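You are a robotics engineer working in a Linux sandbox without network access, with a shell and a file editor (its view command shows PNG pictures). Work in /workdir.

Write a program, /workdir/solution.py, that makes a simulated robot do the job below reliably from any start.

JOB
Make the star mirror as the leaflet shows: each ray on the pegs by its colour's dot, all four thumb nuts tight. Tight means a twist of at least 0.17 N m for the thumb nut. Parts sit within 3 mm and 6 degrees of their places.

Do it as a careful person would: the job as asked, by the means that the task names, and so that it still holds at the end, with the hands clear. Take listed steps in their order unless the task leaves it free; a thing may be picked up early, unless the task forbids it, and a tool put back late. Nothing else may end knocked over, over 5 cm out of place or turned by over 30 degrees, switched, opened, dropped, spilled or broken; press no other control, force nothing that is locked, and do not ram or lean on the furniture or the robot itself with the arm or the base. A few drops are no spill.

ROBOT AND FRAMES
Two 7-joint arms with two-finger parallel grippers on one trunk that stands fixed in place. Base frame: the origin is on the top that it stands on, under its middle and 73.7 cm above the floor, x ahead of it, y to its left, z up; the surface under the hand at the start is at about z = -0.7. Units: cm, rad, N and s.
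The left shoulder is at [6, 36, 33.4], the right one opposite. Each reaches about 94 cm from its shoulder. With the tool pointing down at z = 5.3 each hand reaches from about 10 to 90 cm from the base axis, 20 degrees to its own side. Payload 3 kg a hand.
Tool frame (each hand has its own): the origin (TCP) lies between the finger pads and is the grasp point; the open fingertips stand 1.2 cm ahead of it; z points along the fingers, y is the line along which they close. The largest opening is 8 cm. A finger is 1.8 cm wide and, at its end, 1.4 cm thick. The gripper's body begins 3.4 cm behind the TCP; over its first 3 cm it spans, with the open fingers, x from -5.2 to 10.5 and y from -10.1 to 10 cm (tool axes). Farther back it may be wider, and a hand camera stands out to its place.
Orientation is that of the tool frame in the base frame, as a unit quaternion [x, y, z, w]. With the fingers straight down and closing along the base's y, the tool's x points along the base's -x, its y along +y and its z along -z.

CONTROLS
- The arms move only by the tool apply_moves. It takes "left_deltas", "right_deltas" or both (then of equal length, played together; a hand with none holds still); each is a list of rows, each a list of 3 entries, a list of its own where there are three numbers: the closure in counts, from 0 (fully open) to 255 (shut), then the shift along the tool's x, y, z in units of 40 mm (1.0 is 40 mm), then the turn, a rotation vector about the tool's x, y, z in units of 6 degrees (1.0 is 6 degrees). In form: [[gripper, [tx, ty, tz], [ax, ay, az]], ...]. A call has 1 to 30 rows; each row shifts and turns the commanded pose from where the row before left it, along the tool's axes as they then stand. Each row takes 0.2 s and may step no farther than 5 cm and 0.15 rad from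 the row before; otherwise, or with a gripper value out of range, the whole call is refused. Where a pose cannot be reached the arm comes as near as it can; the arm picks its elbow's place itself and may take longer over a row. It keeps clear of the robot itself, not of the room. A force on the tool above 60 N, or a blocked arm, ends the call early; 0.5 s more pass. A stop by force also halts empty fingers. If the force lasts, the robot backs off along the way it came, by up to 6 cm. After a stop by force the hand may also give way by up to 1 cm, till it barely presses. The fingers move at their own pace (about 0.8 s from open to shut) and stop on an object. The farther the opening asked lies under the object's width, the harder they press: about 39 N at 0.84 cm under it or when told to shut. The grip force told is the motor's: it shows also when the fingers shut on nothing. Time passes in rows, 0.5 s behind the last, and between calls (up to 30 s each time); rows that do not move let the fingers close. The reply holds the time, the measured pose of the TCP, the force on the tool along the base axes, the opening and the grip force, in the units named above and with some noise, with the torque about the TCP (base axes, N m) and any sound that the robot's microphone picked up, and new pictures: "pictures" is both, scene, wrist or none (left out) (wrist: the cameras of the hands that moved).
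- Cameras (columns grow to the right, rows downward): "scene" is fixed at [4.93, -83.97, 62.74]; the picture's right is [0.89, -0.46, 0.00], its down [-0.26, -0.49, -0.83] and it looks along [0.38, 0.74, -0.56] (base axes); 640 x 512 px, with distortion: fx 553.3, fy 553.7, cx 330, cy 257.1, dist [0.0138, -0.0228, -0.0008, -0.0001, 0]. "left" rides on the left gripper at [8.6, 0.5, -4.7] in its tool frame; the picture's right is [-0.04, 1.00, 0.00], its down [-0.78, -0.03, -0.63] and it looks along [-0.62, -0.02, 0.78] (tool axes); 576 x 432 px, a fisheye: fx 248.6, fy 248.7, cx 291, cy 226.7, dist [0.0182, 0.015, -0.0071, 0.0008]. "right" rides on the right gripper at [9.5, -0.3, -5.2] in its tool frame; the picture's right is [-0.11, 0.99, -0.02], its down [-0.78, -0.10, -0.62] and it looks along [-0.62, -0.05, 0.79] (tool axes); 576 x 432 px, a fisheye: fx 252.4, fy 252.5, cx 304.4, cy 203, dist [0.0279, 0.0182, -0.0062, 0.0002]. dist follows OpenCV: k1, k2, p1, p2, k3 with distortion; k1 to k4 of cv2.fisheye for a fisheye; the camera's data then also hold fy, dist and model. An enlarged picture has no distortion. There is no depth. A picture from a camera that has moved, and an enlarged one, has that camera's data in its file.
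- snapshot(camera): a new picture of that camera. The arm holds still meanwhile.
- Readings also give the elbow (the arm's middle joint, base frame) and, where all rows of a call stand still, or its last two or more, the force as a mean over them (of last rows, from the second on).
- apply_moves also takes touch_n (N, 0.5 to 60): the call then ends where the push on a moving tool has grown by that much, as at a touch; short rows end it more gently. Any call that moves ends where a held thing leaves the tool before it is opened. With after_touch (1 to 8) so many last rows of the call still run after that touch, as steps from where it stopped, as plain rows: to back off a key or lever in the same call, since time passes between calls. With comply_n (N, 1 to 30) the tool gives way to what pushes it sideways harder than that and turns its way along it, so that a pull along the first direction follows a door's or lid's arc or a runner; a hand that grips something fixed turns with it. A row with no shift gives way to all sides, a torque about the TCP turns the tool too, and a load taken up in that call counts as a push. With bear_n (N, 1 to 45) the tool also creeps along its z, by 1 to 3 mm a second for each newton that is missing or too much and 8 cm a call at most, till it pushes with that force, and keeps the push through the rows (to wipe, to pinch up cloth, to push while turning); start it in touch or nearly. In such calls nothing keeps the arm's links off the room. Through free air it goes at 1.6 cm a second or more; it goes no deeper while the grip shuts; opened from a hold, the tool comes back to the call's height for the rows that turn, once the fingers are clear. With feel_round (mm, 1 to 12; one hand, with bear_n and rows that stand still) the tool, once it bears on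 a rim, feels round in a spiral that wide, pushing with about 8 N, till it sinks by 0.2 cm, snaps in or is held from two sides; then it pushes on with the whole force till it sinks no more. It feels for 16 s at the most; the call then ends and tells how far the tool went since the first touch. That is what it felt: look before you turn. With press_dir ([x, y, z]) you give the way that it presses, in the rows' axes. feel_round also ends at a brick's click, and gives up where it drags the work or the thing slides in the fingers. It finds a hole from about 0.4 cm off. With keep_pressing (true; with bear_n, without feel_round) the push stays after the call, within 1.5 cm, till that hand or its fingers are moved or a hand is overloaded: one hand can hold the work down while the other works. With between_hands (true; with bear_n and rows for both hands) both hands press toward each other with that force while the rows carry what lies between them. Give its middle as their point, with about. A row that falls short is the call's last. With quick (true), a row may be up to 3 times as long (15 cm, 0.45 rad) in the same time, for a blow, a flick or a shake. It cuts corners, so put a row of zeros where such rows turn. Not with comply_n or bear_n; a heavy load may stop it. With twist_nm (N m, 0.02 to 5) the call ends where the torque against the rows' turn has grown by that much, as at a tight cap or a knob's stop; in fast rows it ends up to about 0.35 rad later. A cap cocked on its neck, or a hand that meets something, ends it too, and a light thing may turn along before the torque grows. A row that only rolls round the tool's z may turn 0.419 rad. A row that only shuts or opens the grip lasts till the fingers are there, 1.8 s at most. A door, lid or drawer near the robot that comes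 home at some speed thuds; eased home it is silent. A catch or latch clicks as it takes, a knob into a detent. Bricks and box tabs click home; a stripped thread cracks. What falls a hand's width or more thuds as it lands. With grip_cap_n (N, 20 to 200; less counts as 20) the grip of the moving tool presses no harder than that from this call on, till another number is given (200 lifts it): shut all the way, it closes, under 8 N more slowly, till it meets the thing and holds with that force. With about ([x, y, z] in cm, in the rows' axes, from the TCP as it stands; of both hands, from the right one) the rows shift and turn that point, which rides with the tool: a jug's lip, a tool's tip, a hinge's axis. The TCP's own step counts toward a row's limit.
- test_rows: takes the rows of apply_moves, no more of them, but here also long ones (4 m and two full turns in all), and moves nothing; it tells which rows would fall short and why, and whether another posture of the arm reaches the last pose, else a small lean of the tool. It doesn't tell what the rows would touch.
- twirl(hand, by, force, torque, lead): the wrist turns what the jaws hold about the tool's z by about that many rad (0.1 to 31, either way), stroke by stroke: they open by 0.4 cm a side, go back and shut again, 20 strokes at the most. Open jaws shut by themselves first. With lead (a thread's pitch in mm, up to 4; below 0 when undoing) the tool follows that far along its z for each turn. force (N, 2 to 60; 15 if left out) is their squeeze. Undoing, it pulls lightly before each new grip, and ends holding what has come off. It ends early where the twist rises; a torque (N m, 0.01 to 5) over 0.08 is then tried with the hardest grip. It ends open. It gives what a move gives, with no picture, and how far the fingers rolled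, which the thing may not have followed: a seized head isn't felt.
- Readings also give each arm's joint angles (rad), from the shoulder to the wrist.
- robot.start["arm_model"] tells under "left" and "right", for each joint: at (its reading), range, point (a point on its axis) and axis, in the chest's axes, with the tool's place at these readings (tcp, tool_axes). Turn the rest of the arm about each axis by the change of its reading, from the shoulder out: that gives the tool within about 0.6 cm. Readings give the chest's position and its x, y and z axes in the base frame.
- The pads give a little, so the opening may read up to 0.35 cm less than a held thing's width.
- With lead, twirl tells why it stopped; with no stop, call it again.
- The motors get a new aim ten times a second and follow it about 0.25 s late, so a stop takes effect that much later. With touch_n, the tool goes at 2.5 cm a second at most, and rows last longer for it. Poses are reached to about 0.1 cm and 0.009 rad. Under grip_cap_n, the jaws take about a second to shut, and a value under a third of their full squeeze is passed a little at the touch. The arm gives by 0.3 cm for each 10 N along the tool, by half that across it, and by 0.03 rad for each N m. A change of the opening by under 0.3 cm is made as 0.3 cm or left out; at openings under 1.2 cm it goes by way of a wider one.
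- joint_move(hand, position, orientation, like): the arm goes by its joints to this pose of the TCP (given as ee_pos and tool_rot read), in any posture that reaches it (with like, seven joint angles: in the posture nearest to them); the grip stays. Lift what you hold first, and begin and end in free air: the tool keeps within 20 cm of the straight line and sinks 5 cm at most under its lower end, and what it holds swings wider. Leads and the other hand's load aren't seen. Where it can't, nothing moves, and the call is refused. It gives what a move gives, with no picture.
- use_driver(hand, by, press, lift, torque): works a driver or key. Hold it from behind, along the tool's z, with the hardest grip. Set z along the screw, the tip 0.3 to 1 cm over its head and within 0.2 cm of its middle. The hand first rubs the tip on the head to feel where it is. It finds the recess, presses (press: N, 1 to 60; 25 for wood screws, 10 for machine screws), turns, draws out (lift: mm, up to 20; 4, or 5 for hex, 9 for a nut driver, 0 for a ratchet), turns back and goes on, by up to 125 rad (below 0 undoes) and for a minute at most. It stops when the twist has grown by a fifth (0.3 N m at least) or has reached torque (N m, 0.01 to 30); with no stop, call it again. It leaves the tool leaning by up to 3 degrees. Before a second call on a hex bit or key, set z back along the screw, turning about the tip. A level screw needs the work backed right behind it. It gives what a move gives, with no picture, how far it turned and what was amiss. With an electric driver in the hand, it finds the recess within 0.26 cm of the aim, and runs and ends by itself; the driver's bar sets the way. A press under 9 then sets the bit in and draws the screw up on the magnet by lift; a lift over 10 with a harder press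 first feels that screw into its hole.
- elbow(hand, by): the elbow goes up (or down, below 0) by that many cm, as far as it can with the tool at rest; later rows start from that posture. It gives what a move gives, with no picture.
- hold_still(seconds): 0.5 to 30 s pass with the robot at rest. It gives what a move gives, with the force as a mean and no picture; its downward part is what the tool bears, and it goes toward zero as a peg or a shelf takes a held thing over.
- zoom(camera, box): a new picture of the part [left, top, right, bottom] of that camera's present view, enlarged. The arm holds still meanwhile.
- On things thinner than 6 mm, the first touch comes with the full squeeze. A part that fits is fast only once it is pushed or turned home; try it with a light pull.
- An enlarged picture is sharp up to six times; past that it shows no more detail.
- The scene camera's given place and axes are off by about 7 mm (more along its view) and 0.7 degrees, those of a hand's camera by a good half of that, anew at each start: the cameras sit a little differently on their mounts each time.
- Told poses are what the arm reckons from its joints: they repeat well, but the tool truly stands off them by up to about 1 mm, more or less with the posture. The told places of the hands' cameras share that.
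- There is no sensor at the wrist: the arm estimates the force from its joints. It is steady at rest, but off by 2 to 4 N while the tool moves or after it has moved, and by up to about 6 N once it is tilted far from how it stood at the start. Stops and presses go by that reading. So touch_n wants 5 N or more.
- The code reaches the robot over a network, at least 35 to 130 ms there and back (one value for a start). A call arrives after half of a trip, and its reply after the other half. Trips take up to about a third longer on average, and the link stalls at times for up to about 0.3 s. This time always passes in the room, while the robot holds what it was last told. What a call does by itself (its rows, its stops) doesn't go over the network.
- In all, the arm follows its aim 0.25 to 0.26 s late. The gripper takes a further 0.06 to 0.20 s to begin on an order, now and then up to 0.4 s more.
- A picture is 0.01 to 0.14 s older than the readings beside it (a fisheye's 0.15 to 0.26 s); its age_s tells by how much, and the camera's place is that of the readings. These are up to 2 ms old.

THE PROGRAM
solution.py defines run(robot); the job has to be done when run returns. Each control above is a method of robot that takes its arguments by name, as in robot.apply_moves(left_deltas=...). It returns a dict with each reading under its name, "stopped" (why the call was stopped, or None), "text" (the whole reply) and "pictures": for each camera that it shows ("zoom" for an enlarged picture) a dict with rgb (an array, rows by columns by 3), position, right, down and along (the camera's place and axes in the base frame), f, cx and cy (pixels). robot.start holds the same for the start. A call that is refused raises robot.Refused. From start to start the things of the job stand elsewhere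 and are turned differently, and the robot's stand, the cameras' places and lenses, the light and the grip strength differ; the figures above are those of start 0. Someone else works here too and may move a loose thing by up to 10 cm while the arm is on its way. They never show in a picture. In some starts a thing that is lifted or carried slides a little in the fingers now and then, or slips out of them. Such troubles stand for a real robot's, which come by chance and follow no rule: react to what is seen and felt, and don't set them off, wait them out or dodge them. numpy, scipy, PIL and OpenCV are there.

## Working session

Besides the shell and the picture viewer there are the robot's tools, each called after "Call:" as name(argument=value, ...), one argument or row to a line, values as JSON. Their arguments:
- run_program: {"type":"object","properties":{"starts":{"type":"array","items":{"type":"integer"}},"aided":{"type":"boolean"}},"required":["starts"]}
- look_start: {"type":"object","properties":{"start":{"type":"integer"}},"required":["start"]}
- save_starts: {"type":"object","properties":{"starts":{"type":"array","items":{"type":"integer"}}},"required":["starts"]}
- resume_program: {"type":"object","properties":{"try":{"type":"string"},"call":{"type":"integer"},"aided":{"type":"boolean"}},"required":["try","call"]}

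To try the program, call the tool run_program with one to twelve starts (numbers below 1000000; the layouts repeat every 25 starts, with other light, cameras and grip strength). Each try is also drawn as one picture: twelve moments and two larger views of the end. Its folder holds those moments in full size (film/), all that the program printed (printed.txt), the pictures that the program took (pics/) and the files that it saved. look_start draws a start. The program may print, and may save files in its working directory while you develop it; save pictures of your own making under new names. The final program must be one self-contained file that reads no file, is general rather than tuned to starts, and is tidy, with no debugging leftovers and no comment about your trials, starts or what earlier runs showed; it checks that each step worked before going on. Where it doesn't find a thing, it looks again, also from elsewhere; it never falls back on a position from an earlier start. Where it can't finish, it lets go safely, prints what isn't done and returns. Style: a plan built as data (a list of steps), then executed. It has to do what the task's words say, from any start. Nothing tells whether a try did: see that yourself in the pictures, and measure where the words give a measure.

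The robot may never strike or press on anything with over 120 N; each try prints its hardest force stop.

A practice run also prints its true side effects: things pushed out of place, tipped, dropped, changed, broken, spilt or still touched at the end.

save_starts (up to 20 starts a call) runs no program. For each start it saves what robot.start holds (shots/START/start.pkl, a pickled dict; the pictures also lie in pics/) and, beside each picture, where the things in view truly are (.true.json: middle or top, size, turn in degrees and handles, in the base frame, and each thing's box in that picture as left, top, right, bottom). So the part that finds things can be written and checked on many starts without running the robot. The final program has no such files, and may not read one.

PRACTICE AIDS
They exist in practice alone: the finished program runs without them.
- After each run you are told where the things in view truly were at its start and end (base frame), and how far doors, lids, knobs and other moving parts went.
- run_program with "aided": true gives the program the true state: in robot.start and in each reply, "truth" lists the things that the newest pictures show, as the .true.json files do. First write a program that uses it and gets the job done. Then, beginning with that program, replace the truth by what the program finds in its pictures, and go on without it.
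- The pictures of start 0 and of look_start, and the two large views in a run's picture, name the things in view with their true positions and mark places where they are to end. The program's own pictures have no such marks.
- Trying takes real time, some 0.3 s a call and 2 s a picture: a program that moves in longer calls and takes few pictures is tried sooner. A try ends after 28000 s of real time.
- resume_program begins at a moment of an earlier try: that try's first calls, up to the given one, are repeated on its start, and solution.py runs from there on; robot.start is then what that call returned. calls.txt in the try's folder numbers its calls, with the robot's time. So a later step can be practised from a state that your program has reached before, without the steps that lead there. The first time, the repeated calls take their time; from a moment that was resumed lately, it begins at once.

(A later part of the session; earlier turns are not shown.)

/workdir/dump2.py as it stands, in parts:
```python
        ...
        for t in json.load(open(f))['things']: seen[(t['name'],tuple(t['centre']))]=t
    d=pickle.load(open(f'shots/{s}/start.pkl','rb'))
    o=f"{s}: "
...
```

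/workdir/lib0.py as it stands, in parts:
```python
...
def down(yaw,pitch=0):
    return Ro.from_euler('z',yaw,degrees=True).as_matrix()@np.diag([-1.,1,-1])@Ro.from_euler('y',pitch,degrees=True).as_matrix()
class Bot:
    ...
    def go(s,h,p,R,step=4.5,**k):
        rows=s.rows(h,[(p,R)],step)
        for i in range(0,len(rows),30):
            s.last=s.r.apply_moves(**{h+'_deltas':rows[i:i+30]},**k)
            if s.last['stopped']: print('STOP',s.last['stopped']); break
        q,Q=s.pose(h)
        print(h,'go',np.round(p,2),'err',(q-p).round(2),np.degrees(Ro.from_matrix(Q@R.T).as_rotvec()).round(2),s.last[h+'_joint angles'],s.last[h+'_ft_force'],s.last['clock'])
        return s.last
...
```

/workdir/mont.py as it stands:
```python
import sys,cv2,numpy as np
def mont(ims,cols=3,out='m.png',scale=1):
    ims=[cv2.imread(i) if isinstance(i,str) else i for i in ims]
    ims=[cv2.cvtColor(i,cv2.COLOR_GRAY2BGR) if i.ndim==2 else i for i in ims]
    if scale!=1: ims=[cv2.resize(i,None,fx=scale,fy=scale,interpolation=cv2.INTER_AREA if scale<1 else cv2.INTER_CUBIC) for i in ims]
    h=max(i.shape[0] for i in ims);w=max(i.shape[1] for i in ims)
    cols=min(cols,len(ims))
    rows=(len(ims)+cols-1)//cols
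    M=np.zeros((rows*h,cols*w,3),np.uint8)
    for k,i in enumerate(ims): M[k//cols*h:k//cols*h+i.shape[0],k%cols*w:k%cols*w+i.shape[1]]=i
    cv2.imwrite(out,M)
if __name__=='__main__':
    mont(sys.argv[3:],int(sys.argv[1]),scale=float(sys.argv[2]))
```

```bash
cd /workdir; sed -e "s/'truth'.*//" -e "s/, 'left hand would fall short':.*//" runs/004_start5/printed.txt | tail -n +2 | cut -c1-500
```

```text
(30, 36, 1) 0 0 3 {'stopped': None, 'text': 'left hand would fall short: row 2 (row 2: joint 4 at its end (1 is at the shoulder); short by 1.8 cm and 0.0 rad; another posture of the arm reaches the last pose)'
(26, 36, 1) 0 0 3 {'stopped': None, 'text': 'left hand would fall short: row 2, 3 (row 2: joint 4 at its end (1 is at the shoulder); short by 6.9 cm and 0.0 rad; no clear posture reaches the last pose from here; it does with the tool turned by [-0.192, 0.192, 0.0] rad about the base axes)'
(26, 36, 1) 90 0 3 {'stopped': None, 'text': 'left hand would fall short: row 2, 3 (row 2: joint 4 at its end (1 is at the shoulder); short by 6.9 cm and 0.0 rad; no clear posture reaches the last pose from here; it does with the tool turned by [-0.192, 0.192, 0.0] rad about the base axes)'
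(22, 36, 1) 0 0 3 {'stopped': None, 'text': "left hand would fall short: row 2, 3 (row 2: the arm would meet the robot's body; short by 11.0 cm and 0.0 rad; no clear posture reaches the last pose from here)"
(22, 36, 1) 179 0 4 {'stopped': None, 'text': 'left hand would fall short: row 2, 3, 4 (row 2: joint 2, 7 at its end (1 is at the shoulder); short by 0.7 cm and 0.122 rad; another posture of the arm reaches the last pose)'
(20, 38, 1) 90 0 3 {'stopped': None, 'text': "left hand would fall short: row 2, 3 (row 2: the arm would meet the robot's body; short by 13.2 cm and 0.0 rad; no clear posture reaches the last pose from here)"
(20, 38, 1) -90 0 3 {'stopped': None, 'text': "left hand would fall short: row 2, 3 (row 2: the arm would meet the robot's body; short by 14.8 cm and 0.0 rad; no clear posture reaches the last pose from here)"
(20, 38, 1) 179 0 4 {'stopped': None, 'text': 'left hand would fall short: row 2, 3, 4 (row 2: joint 2, 7 at its end (1 is at the shoulder); short by 0.7 cm and 0.122 rad; no clear posture reaches the last pose from here; it does with the tool turned by [-0.367, 0.384, 0.0] rad about the base axes)'
(20, 38, 1) 0 20 3 {'stopped': None, 'text': "left hand would fall short: row 2, 3 (row 2: the arm would meet the robot's body; short by 5.6 cm and 0.0 rad; no clear posture reaches the last pose from here; it does with the tool turned by [-0.349, 0.367, 0.122] rad about the base axes)"
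```

```bash
cd /workdir; cat >> lib0.py <<'E'
import sys
def project(pic,P):
    d=np.atleast_2d(P)-pic['position']
    x,y,z=d@pic['right'],d@pic['down'],d@pic['along']
    fy=pic.get('fy',pic['f'])
    if pic.get('model')=='fisheye':
        r=np.hypot(x,y)+1e-12; t=np.arctan2(r,z); k=pic['dist']
        td=t*(1+k[0]*t**2+k[1]*t**4+k[2]*t**6+k[3]*t**8)
        return np.c_[pic['cx']+pic['f']*td*x/r,pic['cy']+fy*td*y/r]
    return np.c_[pic['cx']+pic['f']*x/z,pic['cy']+fy*y/z]
LOG=[]
def rec(b,tag,r):
    LOG.append((tag,r)); return r
def snap(b,h,tag='snap'):
    r=rec(b,tag,b.r.snapshot(camera=h)); b.pic=r['pictures'][h]; return r
def zoomat(b,h,c,rad,tag):
    a=np.linspace(0,6.28,16); uv=project(b.pic,np.array(c)+rad*np.c_[np.cos(a),np.sin(a),0*a])
    lo=np.maximum(uv.min(0),0); hi=np.minimum(uv.max(0),[575,431])
    box=[int(lo[0]),int(lo[1]),int(hi[0]),int(hi[1])]
    r=b.r.zoom(camera=h,box=box); r['box']=box; r['state']={k:v for k,v in b.last.items() if k!='pictures'}; r['base']={k:v for k,v in b.pic.items() if k!='rgb'}; r['hand']=h
    return rec(b,tag,r)
def run(robot):
    old=sys.stdout; sys.stdout=open('log.txt','w')
    try: main(robot)
    finally:
        pickle.dump(LOG,open('log.pkl','wb')); sys.stdout.close(); sys.stdout=old
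E
cat lib0.py > solution.py; cat >> solution.py <<'E'
def main(robot):
    b=Bot(robot); h='right'
    b.go('left',(40,50,30),down(0))
    C=np.array([35,4,1.])
    for yaw,z,off in [(0,22,3),(60,16,3),(130,18,3),(-60,14,3),(0,8,0),(90,8,0)]:
        R=down(yaw); b.go(h,C+[0,0,z]-R[:,0]*off,R); snap(b,h); zoomat(b,h,C,11,'board'); zoomat(b,h,C,5,'board')
    for c,rad,name in [((42.3,-14.5,1),5.6,'ray'),((43.5,-31.4,1.1),5.8,'ring')]:
        for yaw,z,off in [(90,12,4),(0,12,4),(-90,4,0)]:
            R=down(yaw); b.go(h,np.array(c)+[0,0,z]-R[:,0]*off,R); snap(b,h); zoomat(b,h,c,rad,name)
        zoomat(b,h,np.array(c)+[-2,0,0],3,name)
        b.go(h,np.array(c)+[0,0,12],down(0))
    for p in [(41,-35,18),(43,-35,6)]:
        b.go(h,p,down(0,-15)); snap(b,h); zoomat(b,h,(28.5,-35,.8),3.5,'mirror')
    b.go(h,(45,-30,25),down(0))
    h='left'
    for c,rad,name in [((39.8,39.2,1),5.3,'strap'),((32.7,48.6,-.2),2,'nut')]:
        for yaw,z,off in [(90,12,4),(0,12,4),(80,4,3)]:
            R=down(yaw); b.go(h,np.array(c)+[0,0,z]-R[:,0]*off,R); snap(b,h); zoomat(b,h,c,rad,name)
        b.go(h,(40,45,15),down(0))
E
```

```text
(no output)
```

Call:
run_program(
  starts=[55],
  aided=true,
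)

```text
start 55: the program ran to its end; ended at 56 s after 74 calls; force stops 0; side effects: none; picture: runs/005_start55/film.png
truly, at the start (base frame, cm): forked ray middle [42.3, -14.5, 1.0], turned 1.0 degrees; forked ray middle [27.0, 21.8, 1.0], turned 179.0 degrees; forked ray middle [40.5, 30.4, 1.0], turned 178.0 degrees; forked ray middle [27.0, 29.4, 1.0], turned 172.0 degrees; forked ray middle [28.2, -23.4, 1.0], turned 3.0 degrees; forked ray middle [28.7, -14.9, 1.0], turned 2.0 degrees; forked ray middle [40.5, 22.1, 1.0], turned 6.0 degrees; forked ray middle [42.7, -22.3, 1.0], turned -176.0 degrees; hanger strap middle [39.8, 39.2, 1.0], turned -81.0 degrees; round mirror middle [28.5, -35.0, 0.8], turned -3.0 degrees; clamp ring middle [43.5, -31.4, 1.1], turned -61.0 degrees; thumb nut middle [19.9, 38.1, 0.7], turned -117.0 degrees; thumb nut middle [22.2, 43.4, 0.7], turned 148.0 degrees; thumb nut middle [27.7, 34.0, 0.7], turned 176.0 degrees; thumb nut middle [32.7, 48.6, -0.2], turned 150.0 degrees; leaflet middle [62.9, 7.1, 12.5], turned -89.0 degrees
truly, at the end (base frame, cm): forked ray middle [42.3, -14.5, 1.0], turned 1.0 degrees; forked ray middle [27.0, 21.8, 1.0], turned 179.0 degrees; forked ray middle [40.5, 30.4, 1.0], turned 178.0 degrees; forked ray middle [27.0, 29.4, 1.0], turned 172.0 degrees; forked ray middle [28.2, -23.4, 1.0], turned 3.0 degrees; forked ray middle [28.7, -14.9, 1.0], turned 2.0 degrees; forked ray middle [40.5, 22.1, 1.0], turned 6.0 degrees; forked ray middle [42.7, -22.3, 1.0], turned -176.0 degrees; hanger strap middle [39.8, 39.2, 1.0], turned -81.0 degrees; round mirror middle [28.5, -35.0, 0.8], turned -3.0 degrees; clamp ring middle [43.5, -31.4, 1.1], turned -61.0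 degrees; thumb nut middle [19.9, 38.1, 0.7], turned -117.0 degrees; thumb nut middle [22.2, 43.4, 0.7], turned 148.0 degrees; thumb nut middle [27.7, 34.0, 0.7], turned 176.0 degrees; thumb nut middle [32.7, 48.6, -0.2], turned 150.0 degrees; eight-sided backboard middle [34.7, 3.3, 1.5], turned -88.0 degrees
```

```bash
cd /workdir; d=$(ls -d runs/*|tail -1); ls $d; cat $d/log.txt; python3 mont.py 3 1 $(ls $d/pics/*zoom*.png | head -12 | tail -9)
```

```text
calls.txt
film
film.png
log.pkl
log.txt
pics
printed.txt
solution.py
left go [40 50 30] err [-0.1   0.   -0.01] [-0.11 -0.23 -0.11] [-0.188, -0.538, -0.201, 2.677, -0.119, 0.995, -0.297] [0.5, -0.8, 0.0] 1.6
right go [38.  4. 23.] err [-0.02  0.04 -0.01] [ 0.   -0.11  0.  ] [0.607, 0.033, 0.29, 2.314, -0.016, 0.794, 0.908] [0.0, 0.2, -1.4] 3.8
right go [36.5  6.6 17. ] err [-0.01 -0.04  0.05] [-0.02  0.26 -0.25] [0.581, 0.187, 0.365, 2.309, -0.101, 0.663, -0.024] [-0.8, 0.9, -1.6] 6.5
right go [33.07  6.3  19.  ] err [-0.01 -0.05  0.01] [ 0.16 -0.2   0.31] [0.49, 0.089, 0.51, 2.381, -0.07, 0.681, -1.222] [-0.1, -0.4, -0.9] 9.5
right go [36.5  1.4 15. ] err [ 0.06 -0.04  0.07] [-0.1   0.06  0.1 ] [-0.548, 0.798, 1.417, 2.372, -1.047, 0.956, -3.646] [0.7, -0.1, -1.8] 14.9
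right go [35.  4.  9.] err [ 1.35 -2.2   5.11] [  0.     0.   -50.93] [-0.572, 1.428, 1.566, 2.33, -1.47, 1.468, -3.644] [-0.6, 0.5, -2.3] 16.6
right go [35.  4.  9.] err [ 1.3  -2.15  5.03] [-1.1000e-01 -1.1000e-01 -1.4031e+02] [-0.565, 1.59, 1.607, 2.327, -1.559, 1.613, -3.644] [0.0, -0.4, -1.3] 17.9
right go [ 42.3 -10.5  13. ] err [-6.08 12.35  1.05] [-1.1000e-01 -1.1000e-01 -1.4031e+02] [-0.559, 1.717, 1.642, 2.328, -1.627, 1.724, -3.644] [-0.4, 1.8, -2.5] 19.1
right go [ 46.3 -14.5  13. ] err [-10.07  16.24   1.02] [ -0.12   0.   -50.31] [-0.562, 1.716, 1.642, 2.332, -1.627, 1.724, -3.646] [0.0, 1.0, -2.0] 20.2
right go [ 42.3 -14.5   5. ] err [-0.07 -0.04  0.07] [ 0.08 -0.41 -0.  ] [-1.035, 1.4, 1.337, 2.505, -1.663, 1.295, -3.25] [0.2, -0.1, -1.4] 22.1
right go [ 42.3 -14.5  13. ] err [ 0.19 -0.06 -5.83] [  0.36  -0.12 -68.08] [-1.051, 1.377, 1.391, 2.512, -1.604, 1.304, -3.644] [0.7, 0.3, -2.8] 24.0
right go [ 43.5 -27.4  13.1] err [-1.02 12.85 -5.93] [   0.46    0.23 -158.24] [-1.049, 1.377, 1.391, 2.512, -1.604, 1.304, -3.644] [0.8, 0.3, -2.8] 24.8
right go [ 47.5 -31.4  13.1] err [-5.02 16.85 -5.93] [  0.36  -0.12 -68.24] [-1.049, 1.377, 1.391, 2.512, -1.604, 1.304, -3.644] [0.8, 0.3, -2.7] 25.8
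right go [ 43.5 -31.4   5.1] err [ 0.05 -0.09  0.07] [ 0.08 -0.24  0.16] [-1.543, 1.316, 1.325, 2.632, -1.662, 1.227, -3.644] [0.3, 1.5, -1.4] 27.5
right go [ 43.5 -31.4  13.1] err [ 0.16 -0.04 -7.75] [  0.    -0.13 -89.11] [-1.461, 1.051, 1.283, 2.627, -1.538, 0.984, -3.648] [-0.9, 0.6, -1.7] 28.9
right go [ 41 -35  18] err [  2.65   3.56 -12.65] [ 11.67  11.71 -88.63] [-1.463, 1.051, 1.283, 2.627, -1.539, 0.984, -3.648] [-0.9, 0.5, -1.6] 29.7
right go [ 43 -35   6] err [ 0.65  3.56 -0.65] [ 11.67  11.71 -88.63] [-1.463, 1.051, 1.283, 2.627, -1.539, 0.984, -3.648] [-0.9, 0.5, -1.5] 30.8
right go [ 45 -30  25] err [ -1.35  -1.44 -19.65] [  0.    -0.13 -89.19] [-1.463, 1.051, 1.283, 2.627, -1.539, 0.984, -3.648] [-0.8, 0.5, -1.5] 31.9
left go [39.8 43.2 13. ] err [0.03 0.02 0.06] [0.16 0.16 0.  ] [-0.379, -0.159, 0.187, 2.896, 0.065, 0.405, 1.318] [-0.2, 0.8, -1.3] 34.9
left go [43.8 39.2 13. ] err [-0.01  0.    0.06] [-0.23  0.11  0.11] [-0.166, -0.07, 0.086, 2.793, 0.024, 0.421, -0.103] [0.1, -0.2, -0.4] 38.2
left go [40.32 42.15  5.  ] err [ 0.03 -0.01  0.01] [-0.03 -0.32  0.02] [-0.127, 0.182, -0.03, 2.857, 0.079, 0.098, 1.161] [0.8, 0.6, -0.1] 41.1
left go [40 45 15] err [ 0.06 -0.03  0.01] [ 0.11 -0.34 -0.11] [-0.18, -0.215, -0.087, 2.878, -0.044, 0.471, -0.23] [0.8, -1.1, -0.4] 44.0
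left go [32.7 52.6 11.8] err [-0.09  0.   -0.06] [-0.16  0.49  0.08] [-0.564, -0.188, 0.005, 2.991, -0.005, 0.347, 1.021] [0.2, -0.9, 0.1] 47.0
left go [36.7 48.6 11.8] err [ 0.1  -0.05  0.08] [ 0.46  0.11 -0.11] [-0.251, -0.147, -0.155, 2.939, -0.087, 0.347, -0.326] [-0.3, -0.7, -1.0] 50.3
left go [33.22 51.55  3.8 ] err [ 0.04 -0.05  0.02] [-0.53 -0.44  0.18] [-0.459, 0.194, 0.035, 2.936, 0.368, 0.009, 0.607] [-0.5, -0.3, -0.3] 53.2
left go [40 45 15] err [-0.09 -0.08 -0.07] [ 0.34  0.11 -0.46] [-0.122, -0.215, -0.152, 2.88, -0.087, 0.476, -0.201] [0.3, 0.7, -0.2] 56.1
```

View /workdir/m.png

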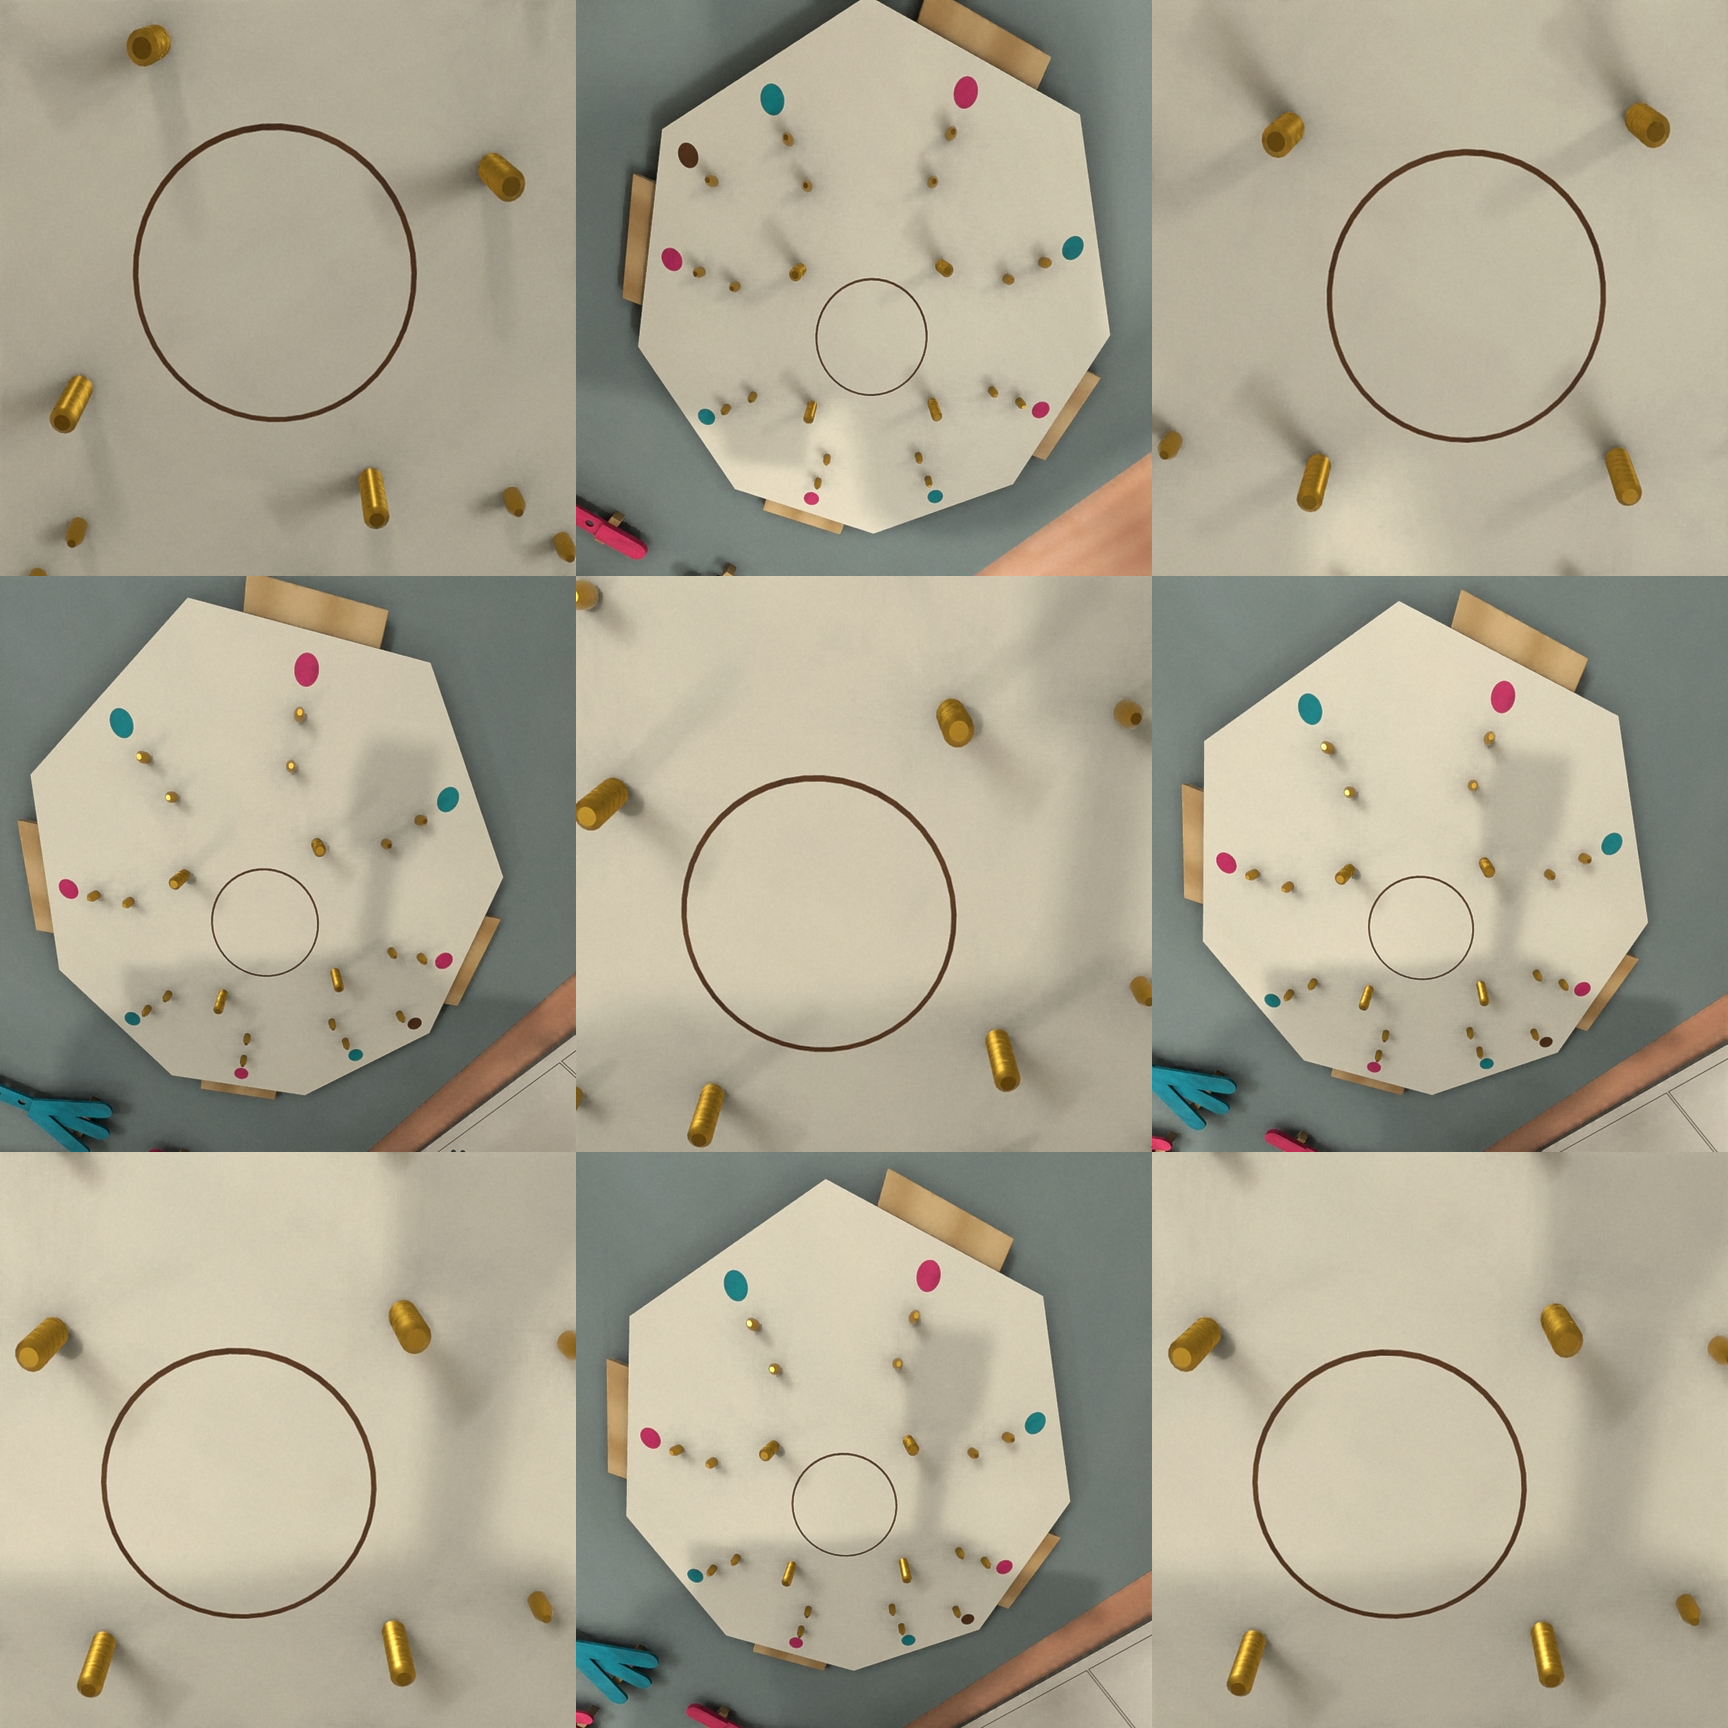

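```bash
cd /workdir; python3 - <<'E'
import pickle,numpy as np
from mont import mont
L=pickle.load(open('runs/005_start55/log.pkl','rb'))
Z=[(t,r) for t,r in L if t!='snap']
for i,(t,r) in enumerate(Z):
    p=r['pictures']['zoom']; 
    if i in (0,1,14,15,22,24,27): print(i,t,r['box'],r['text'],{k:v for k,v in p.items() if k!='rgb'},p['rgb'].shape)
print(Z[0][1]['base'])
mont([Z[i][1]['pictures']['zoom']['rgb'][...,::-1] for i in (14,15,18,22,23,24,25,26,27)],3)
E
```

```text
0 board [166, 0, 380, 196] 2.03 times; it has an f, cx and cy of its own {'position': array([29.6 ,  3.59, 27.51]), 'right': array([-0.0933,  0.9956, -0.0052]), 'down': array([0.8248, 0.0803, 0.5597]), 'along': array([ 0.5578,  0.048 , -0.8287]), 'f': 543.0, 'cx': 289.6, 'cy': 579.2, 'age_s': 0.242} (576, 576, 3)
1 board [224, 52, 324, 148] 4.96 times; it has an f, cx and cy of its own {'position': array([29.61,  3.59, 27.52]), 'right': array([-0.0933,  0.9956, -0.0052]), 'down': array([0.8249, 0.0802, 0.5596]), 'along': array([ 0.5576,  0.0479, -0.8288]), 'f': 1328.1, 'cx': 285.2, 'cy': 876.6, 'age_s': 0.239} (576, 576, 3)
14 ray [143, 131, 389, 321] 2.05 times; it has an f, cx and cy of its own {'position': array([41.83, -6.13,  9.6 ]), 'right': array([0.9956, 0.0933, 0.0022]), 'down': array([ 0.0763, -0.8266,  0.5576]), 'along': array([ 0.0538, -0.555 , -0.8301]), 'f': 548.2, 'cx': 308.4, 'cy': 241.5, 'age_s': 0.214} (576, 576, 3)
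15 ray [156, 194, 288, 293] 3.98 times; it has an f, cx and cy of its own {'position': array([41.83, -6.12,  9.6 ]), 'right': array([0.9956, 0.0938, 0.0022]), 'down': array([ 0.0766, -0.8264,  0.5579]), 'along': array([ 0.0541, -0.5553, -0.8299]), 'f': 1065.8, 'cx': 516.6, 'cy': 129.7, 'age_s': 0.22} (576, 576, 3)
22 strap [222, 52, 387, 210] 3.01 times; it has an f, cx and cy of its own {'position': array([39.51, 34.13, 18.02]), 'right': array([-0.9977,  0.0666, -0.0166]), 'down': array([0.0466, 0.835 , 0.5484]), 'along': array([ 0.0505,  0.5463, -0.8361]), 'f': 842.7, 'cx': 270.1, 'cy': 598.6, 'age_s': 0.237} (576, 576, 3)
24 strap [175, 82, 437, 311] 1.89 times; it has an f, cx and cy of its own {'position': array([38.45, 33.28,  9.96]), 'right': array([-0.9717,  0.2346, -0.0248]), 'down': array([0.1834, 0.8173, 0.5463]), 'along': array([ 0.1484,  0.5263, -0.8373]), 'f': 527.5, 'cx': 271.8, 'cy': 345.7, 'age_s': 0.227} (576, 576, 3)
27 nut [256, 181, 357, 265] 5.60 times; it has an f, cx and cy of its own {'position': array([31.26, 42.61,  8.82]), 'right': array([-0.9714,  0.2355, -0.0277]), 'down': array([0.1835, 0.8206, 0.5413]), 'along': array([ 0.1501,  0.5207, -0.8404]), 'f': 1566.8, 'cx': 248.1, 'cy': 272.8, 'age_s': 0.228} (576, 576, 3)
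{'position': array([29.58,  3.6 , 27.51]), 'right': array([-0.0934,  0.9956, -0.0054]), 'down': array([0.8246, 0.0804, 0.56  ]), 'along': array([ 0.558 ,  0.0478, -0.8285]), 'f': 267.6, 'cx': 273.6, 'cy': 207.7, 'fy': 267.8, 'dist': array([ 0.0184,  0.0084, -0.004 ,  0.0009]), 'model': 'fisheye', 'age_s': 0.235}
```

View /workdir/m.png

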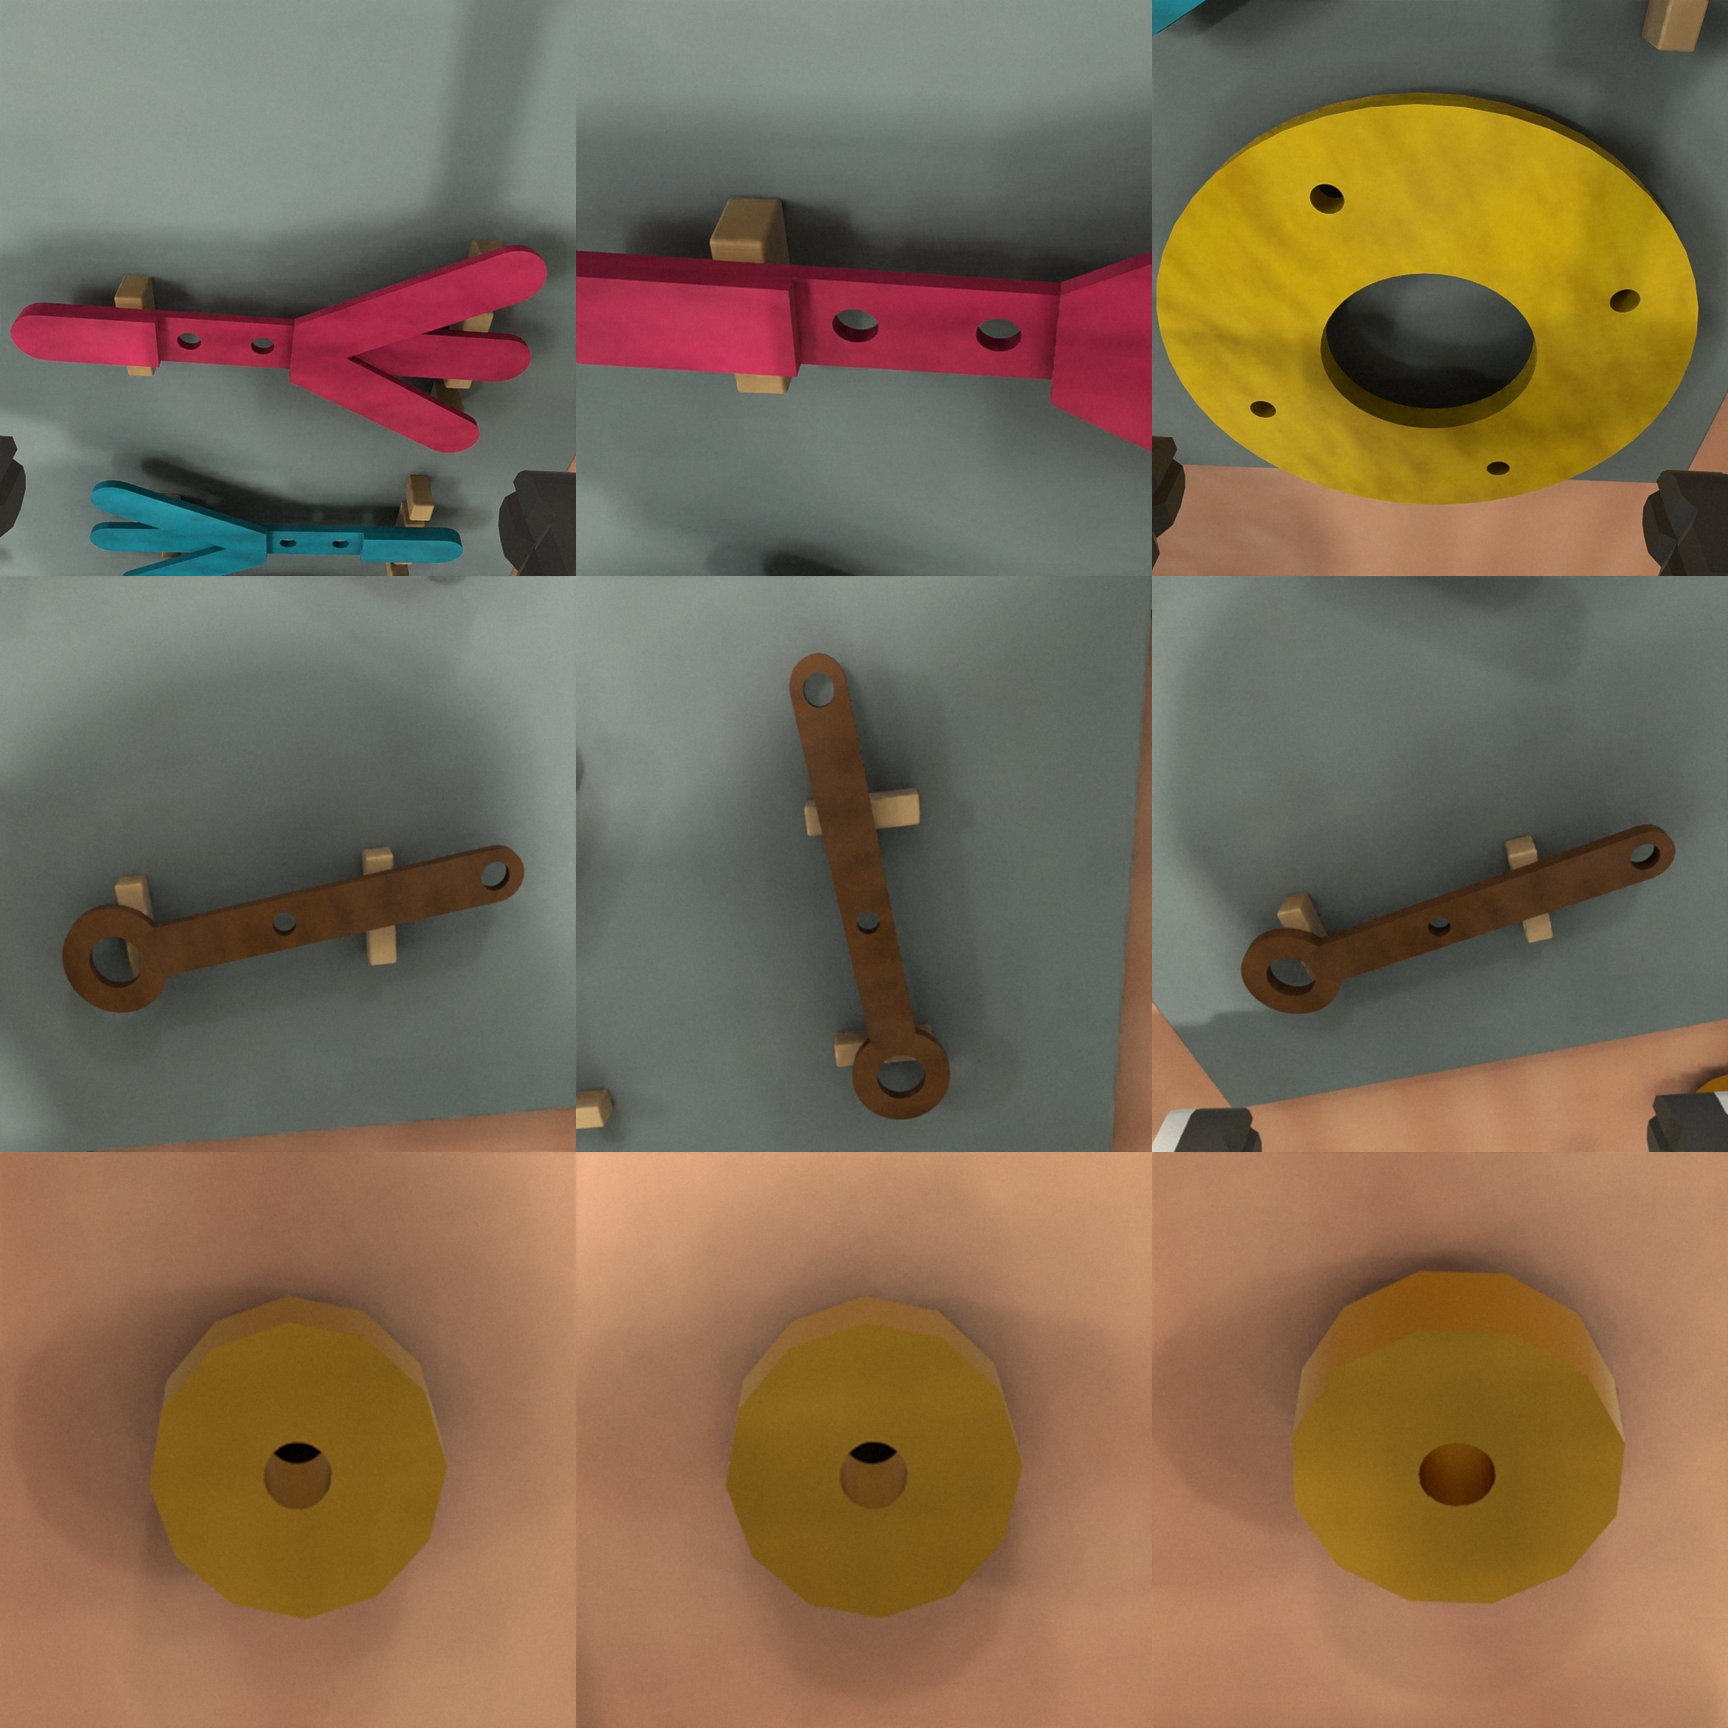

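```bash
cd /workdir; cat > top.py <<'E'
import pickle,numpy as np,cv2
from mont import mont
from lib0 import project
ims=[]
for s in (0,3,4,6,36,9):
    p=pickle.load(open(f'shots/{s}/start.pkl','rb'))['pictures']['scene']
    X,Y=np.meshgrid(np.arange(110,-30,-1/3),np.arange(120,-80,-1/3),indexing='ij')
    uv=project(p,np.c_[X.ravel(),Y.ravel(),-0.7+0*X.ravel()]).reshape(*X.shape,2).astype('f4')
    im=cv2.remap(p['rgb'][...,::-1].copy(),uv[...,0],uv[...,1],1)
    for x in range(-20,110,20): cv2.line(im,(0,(110-x)*3),(600,(110-x)*3),(255,0,0),1); cv2.putText(im,str(x),(0,(110-x)*3),0,.4,(0,0,255))
    for y in range(-60,120,20): cv2.line(im,((120-y)*3,0),((120-y)*3,420),(255,0,0),1); cv2.putText(im,str(y),((120-y)*3,12),0,.4,(0,0,255))
    ims.append(im)
mont(ims,3)
E
python3 top.py
```

```text
(no output)
```

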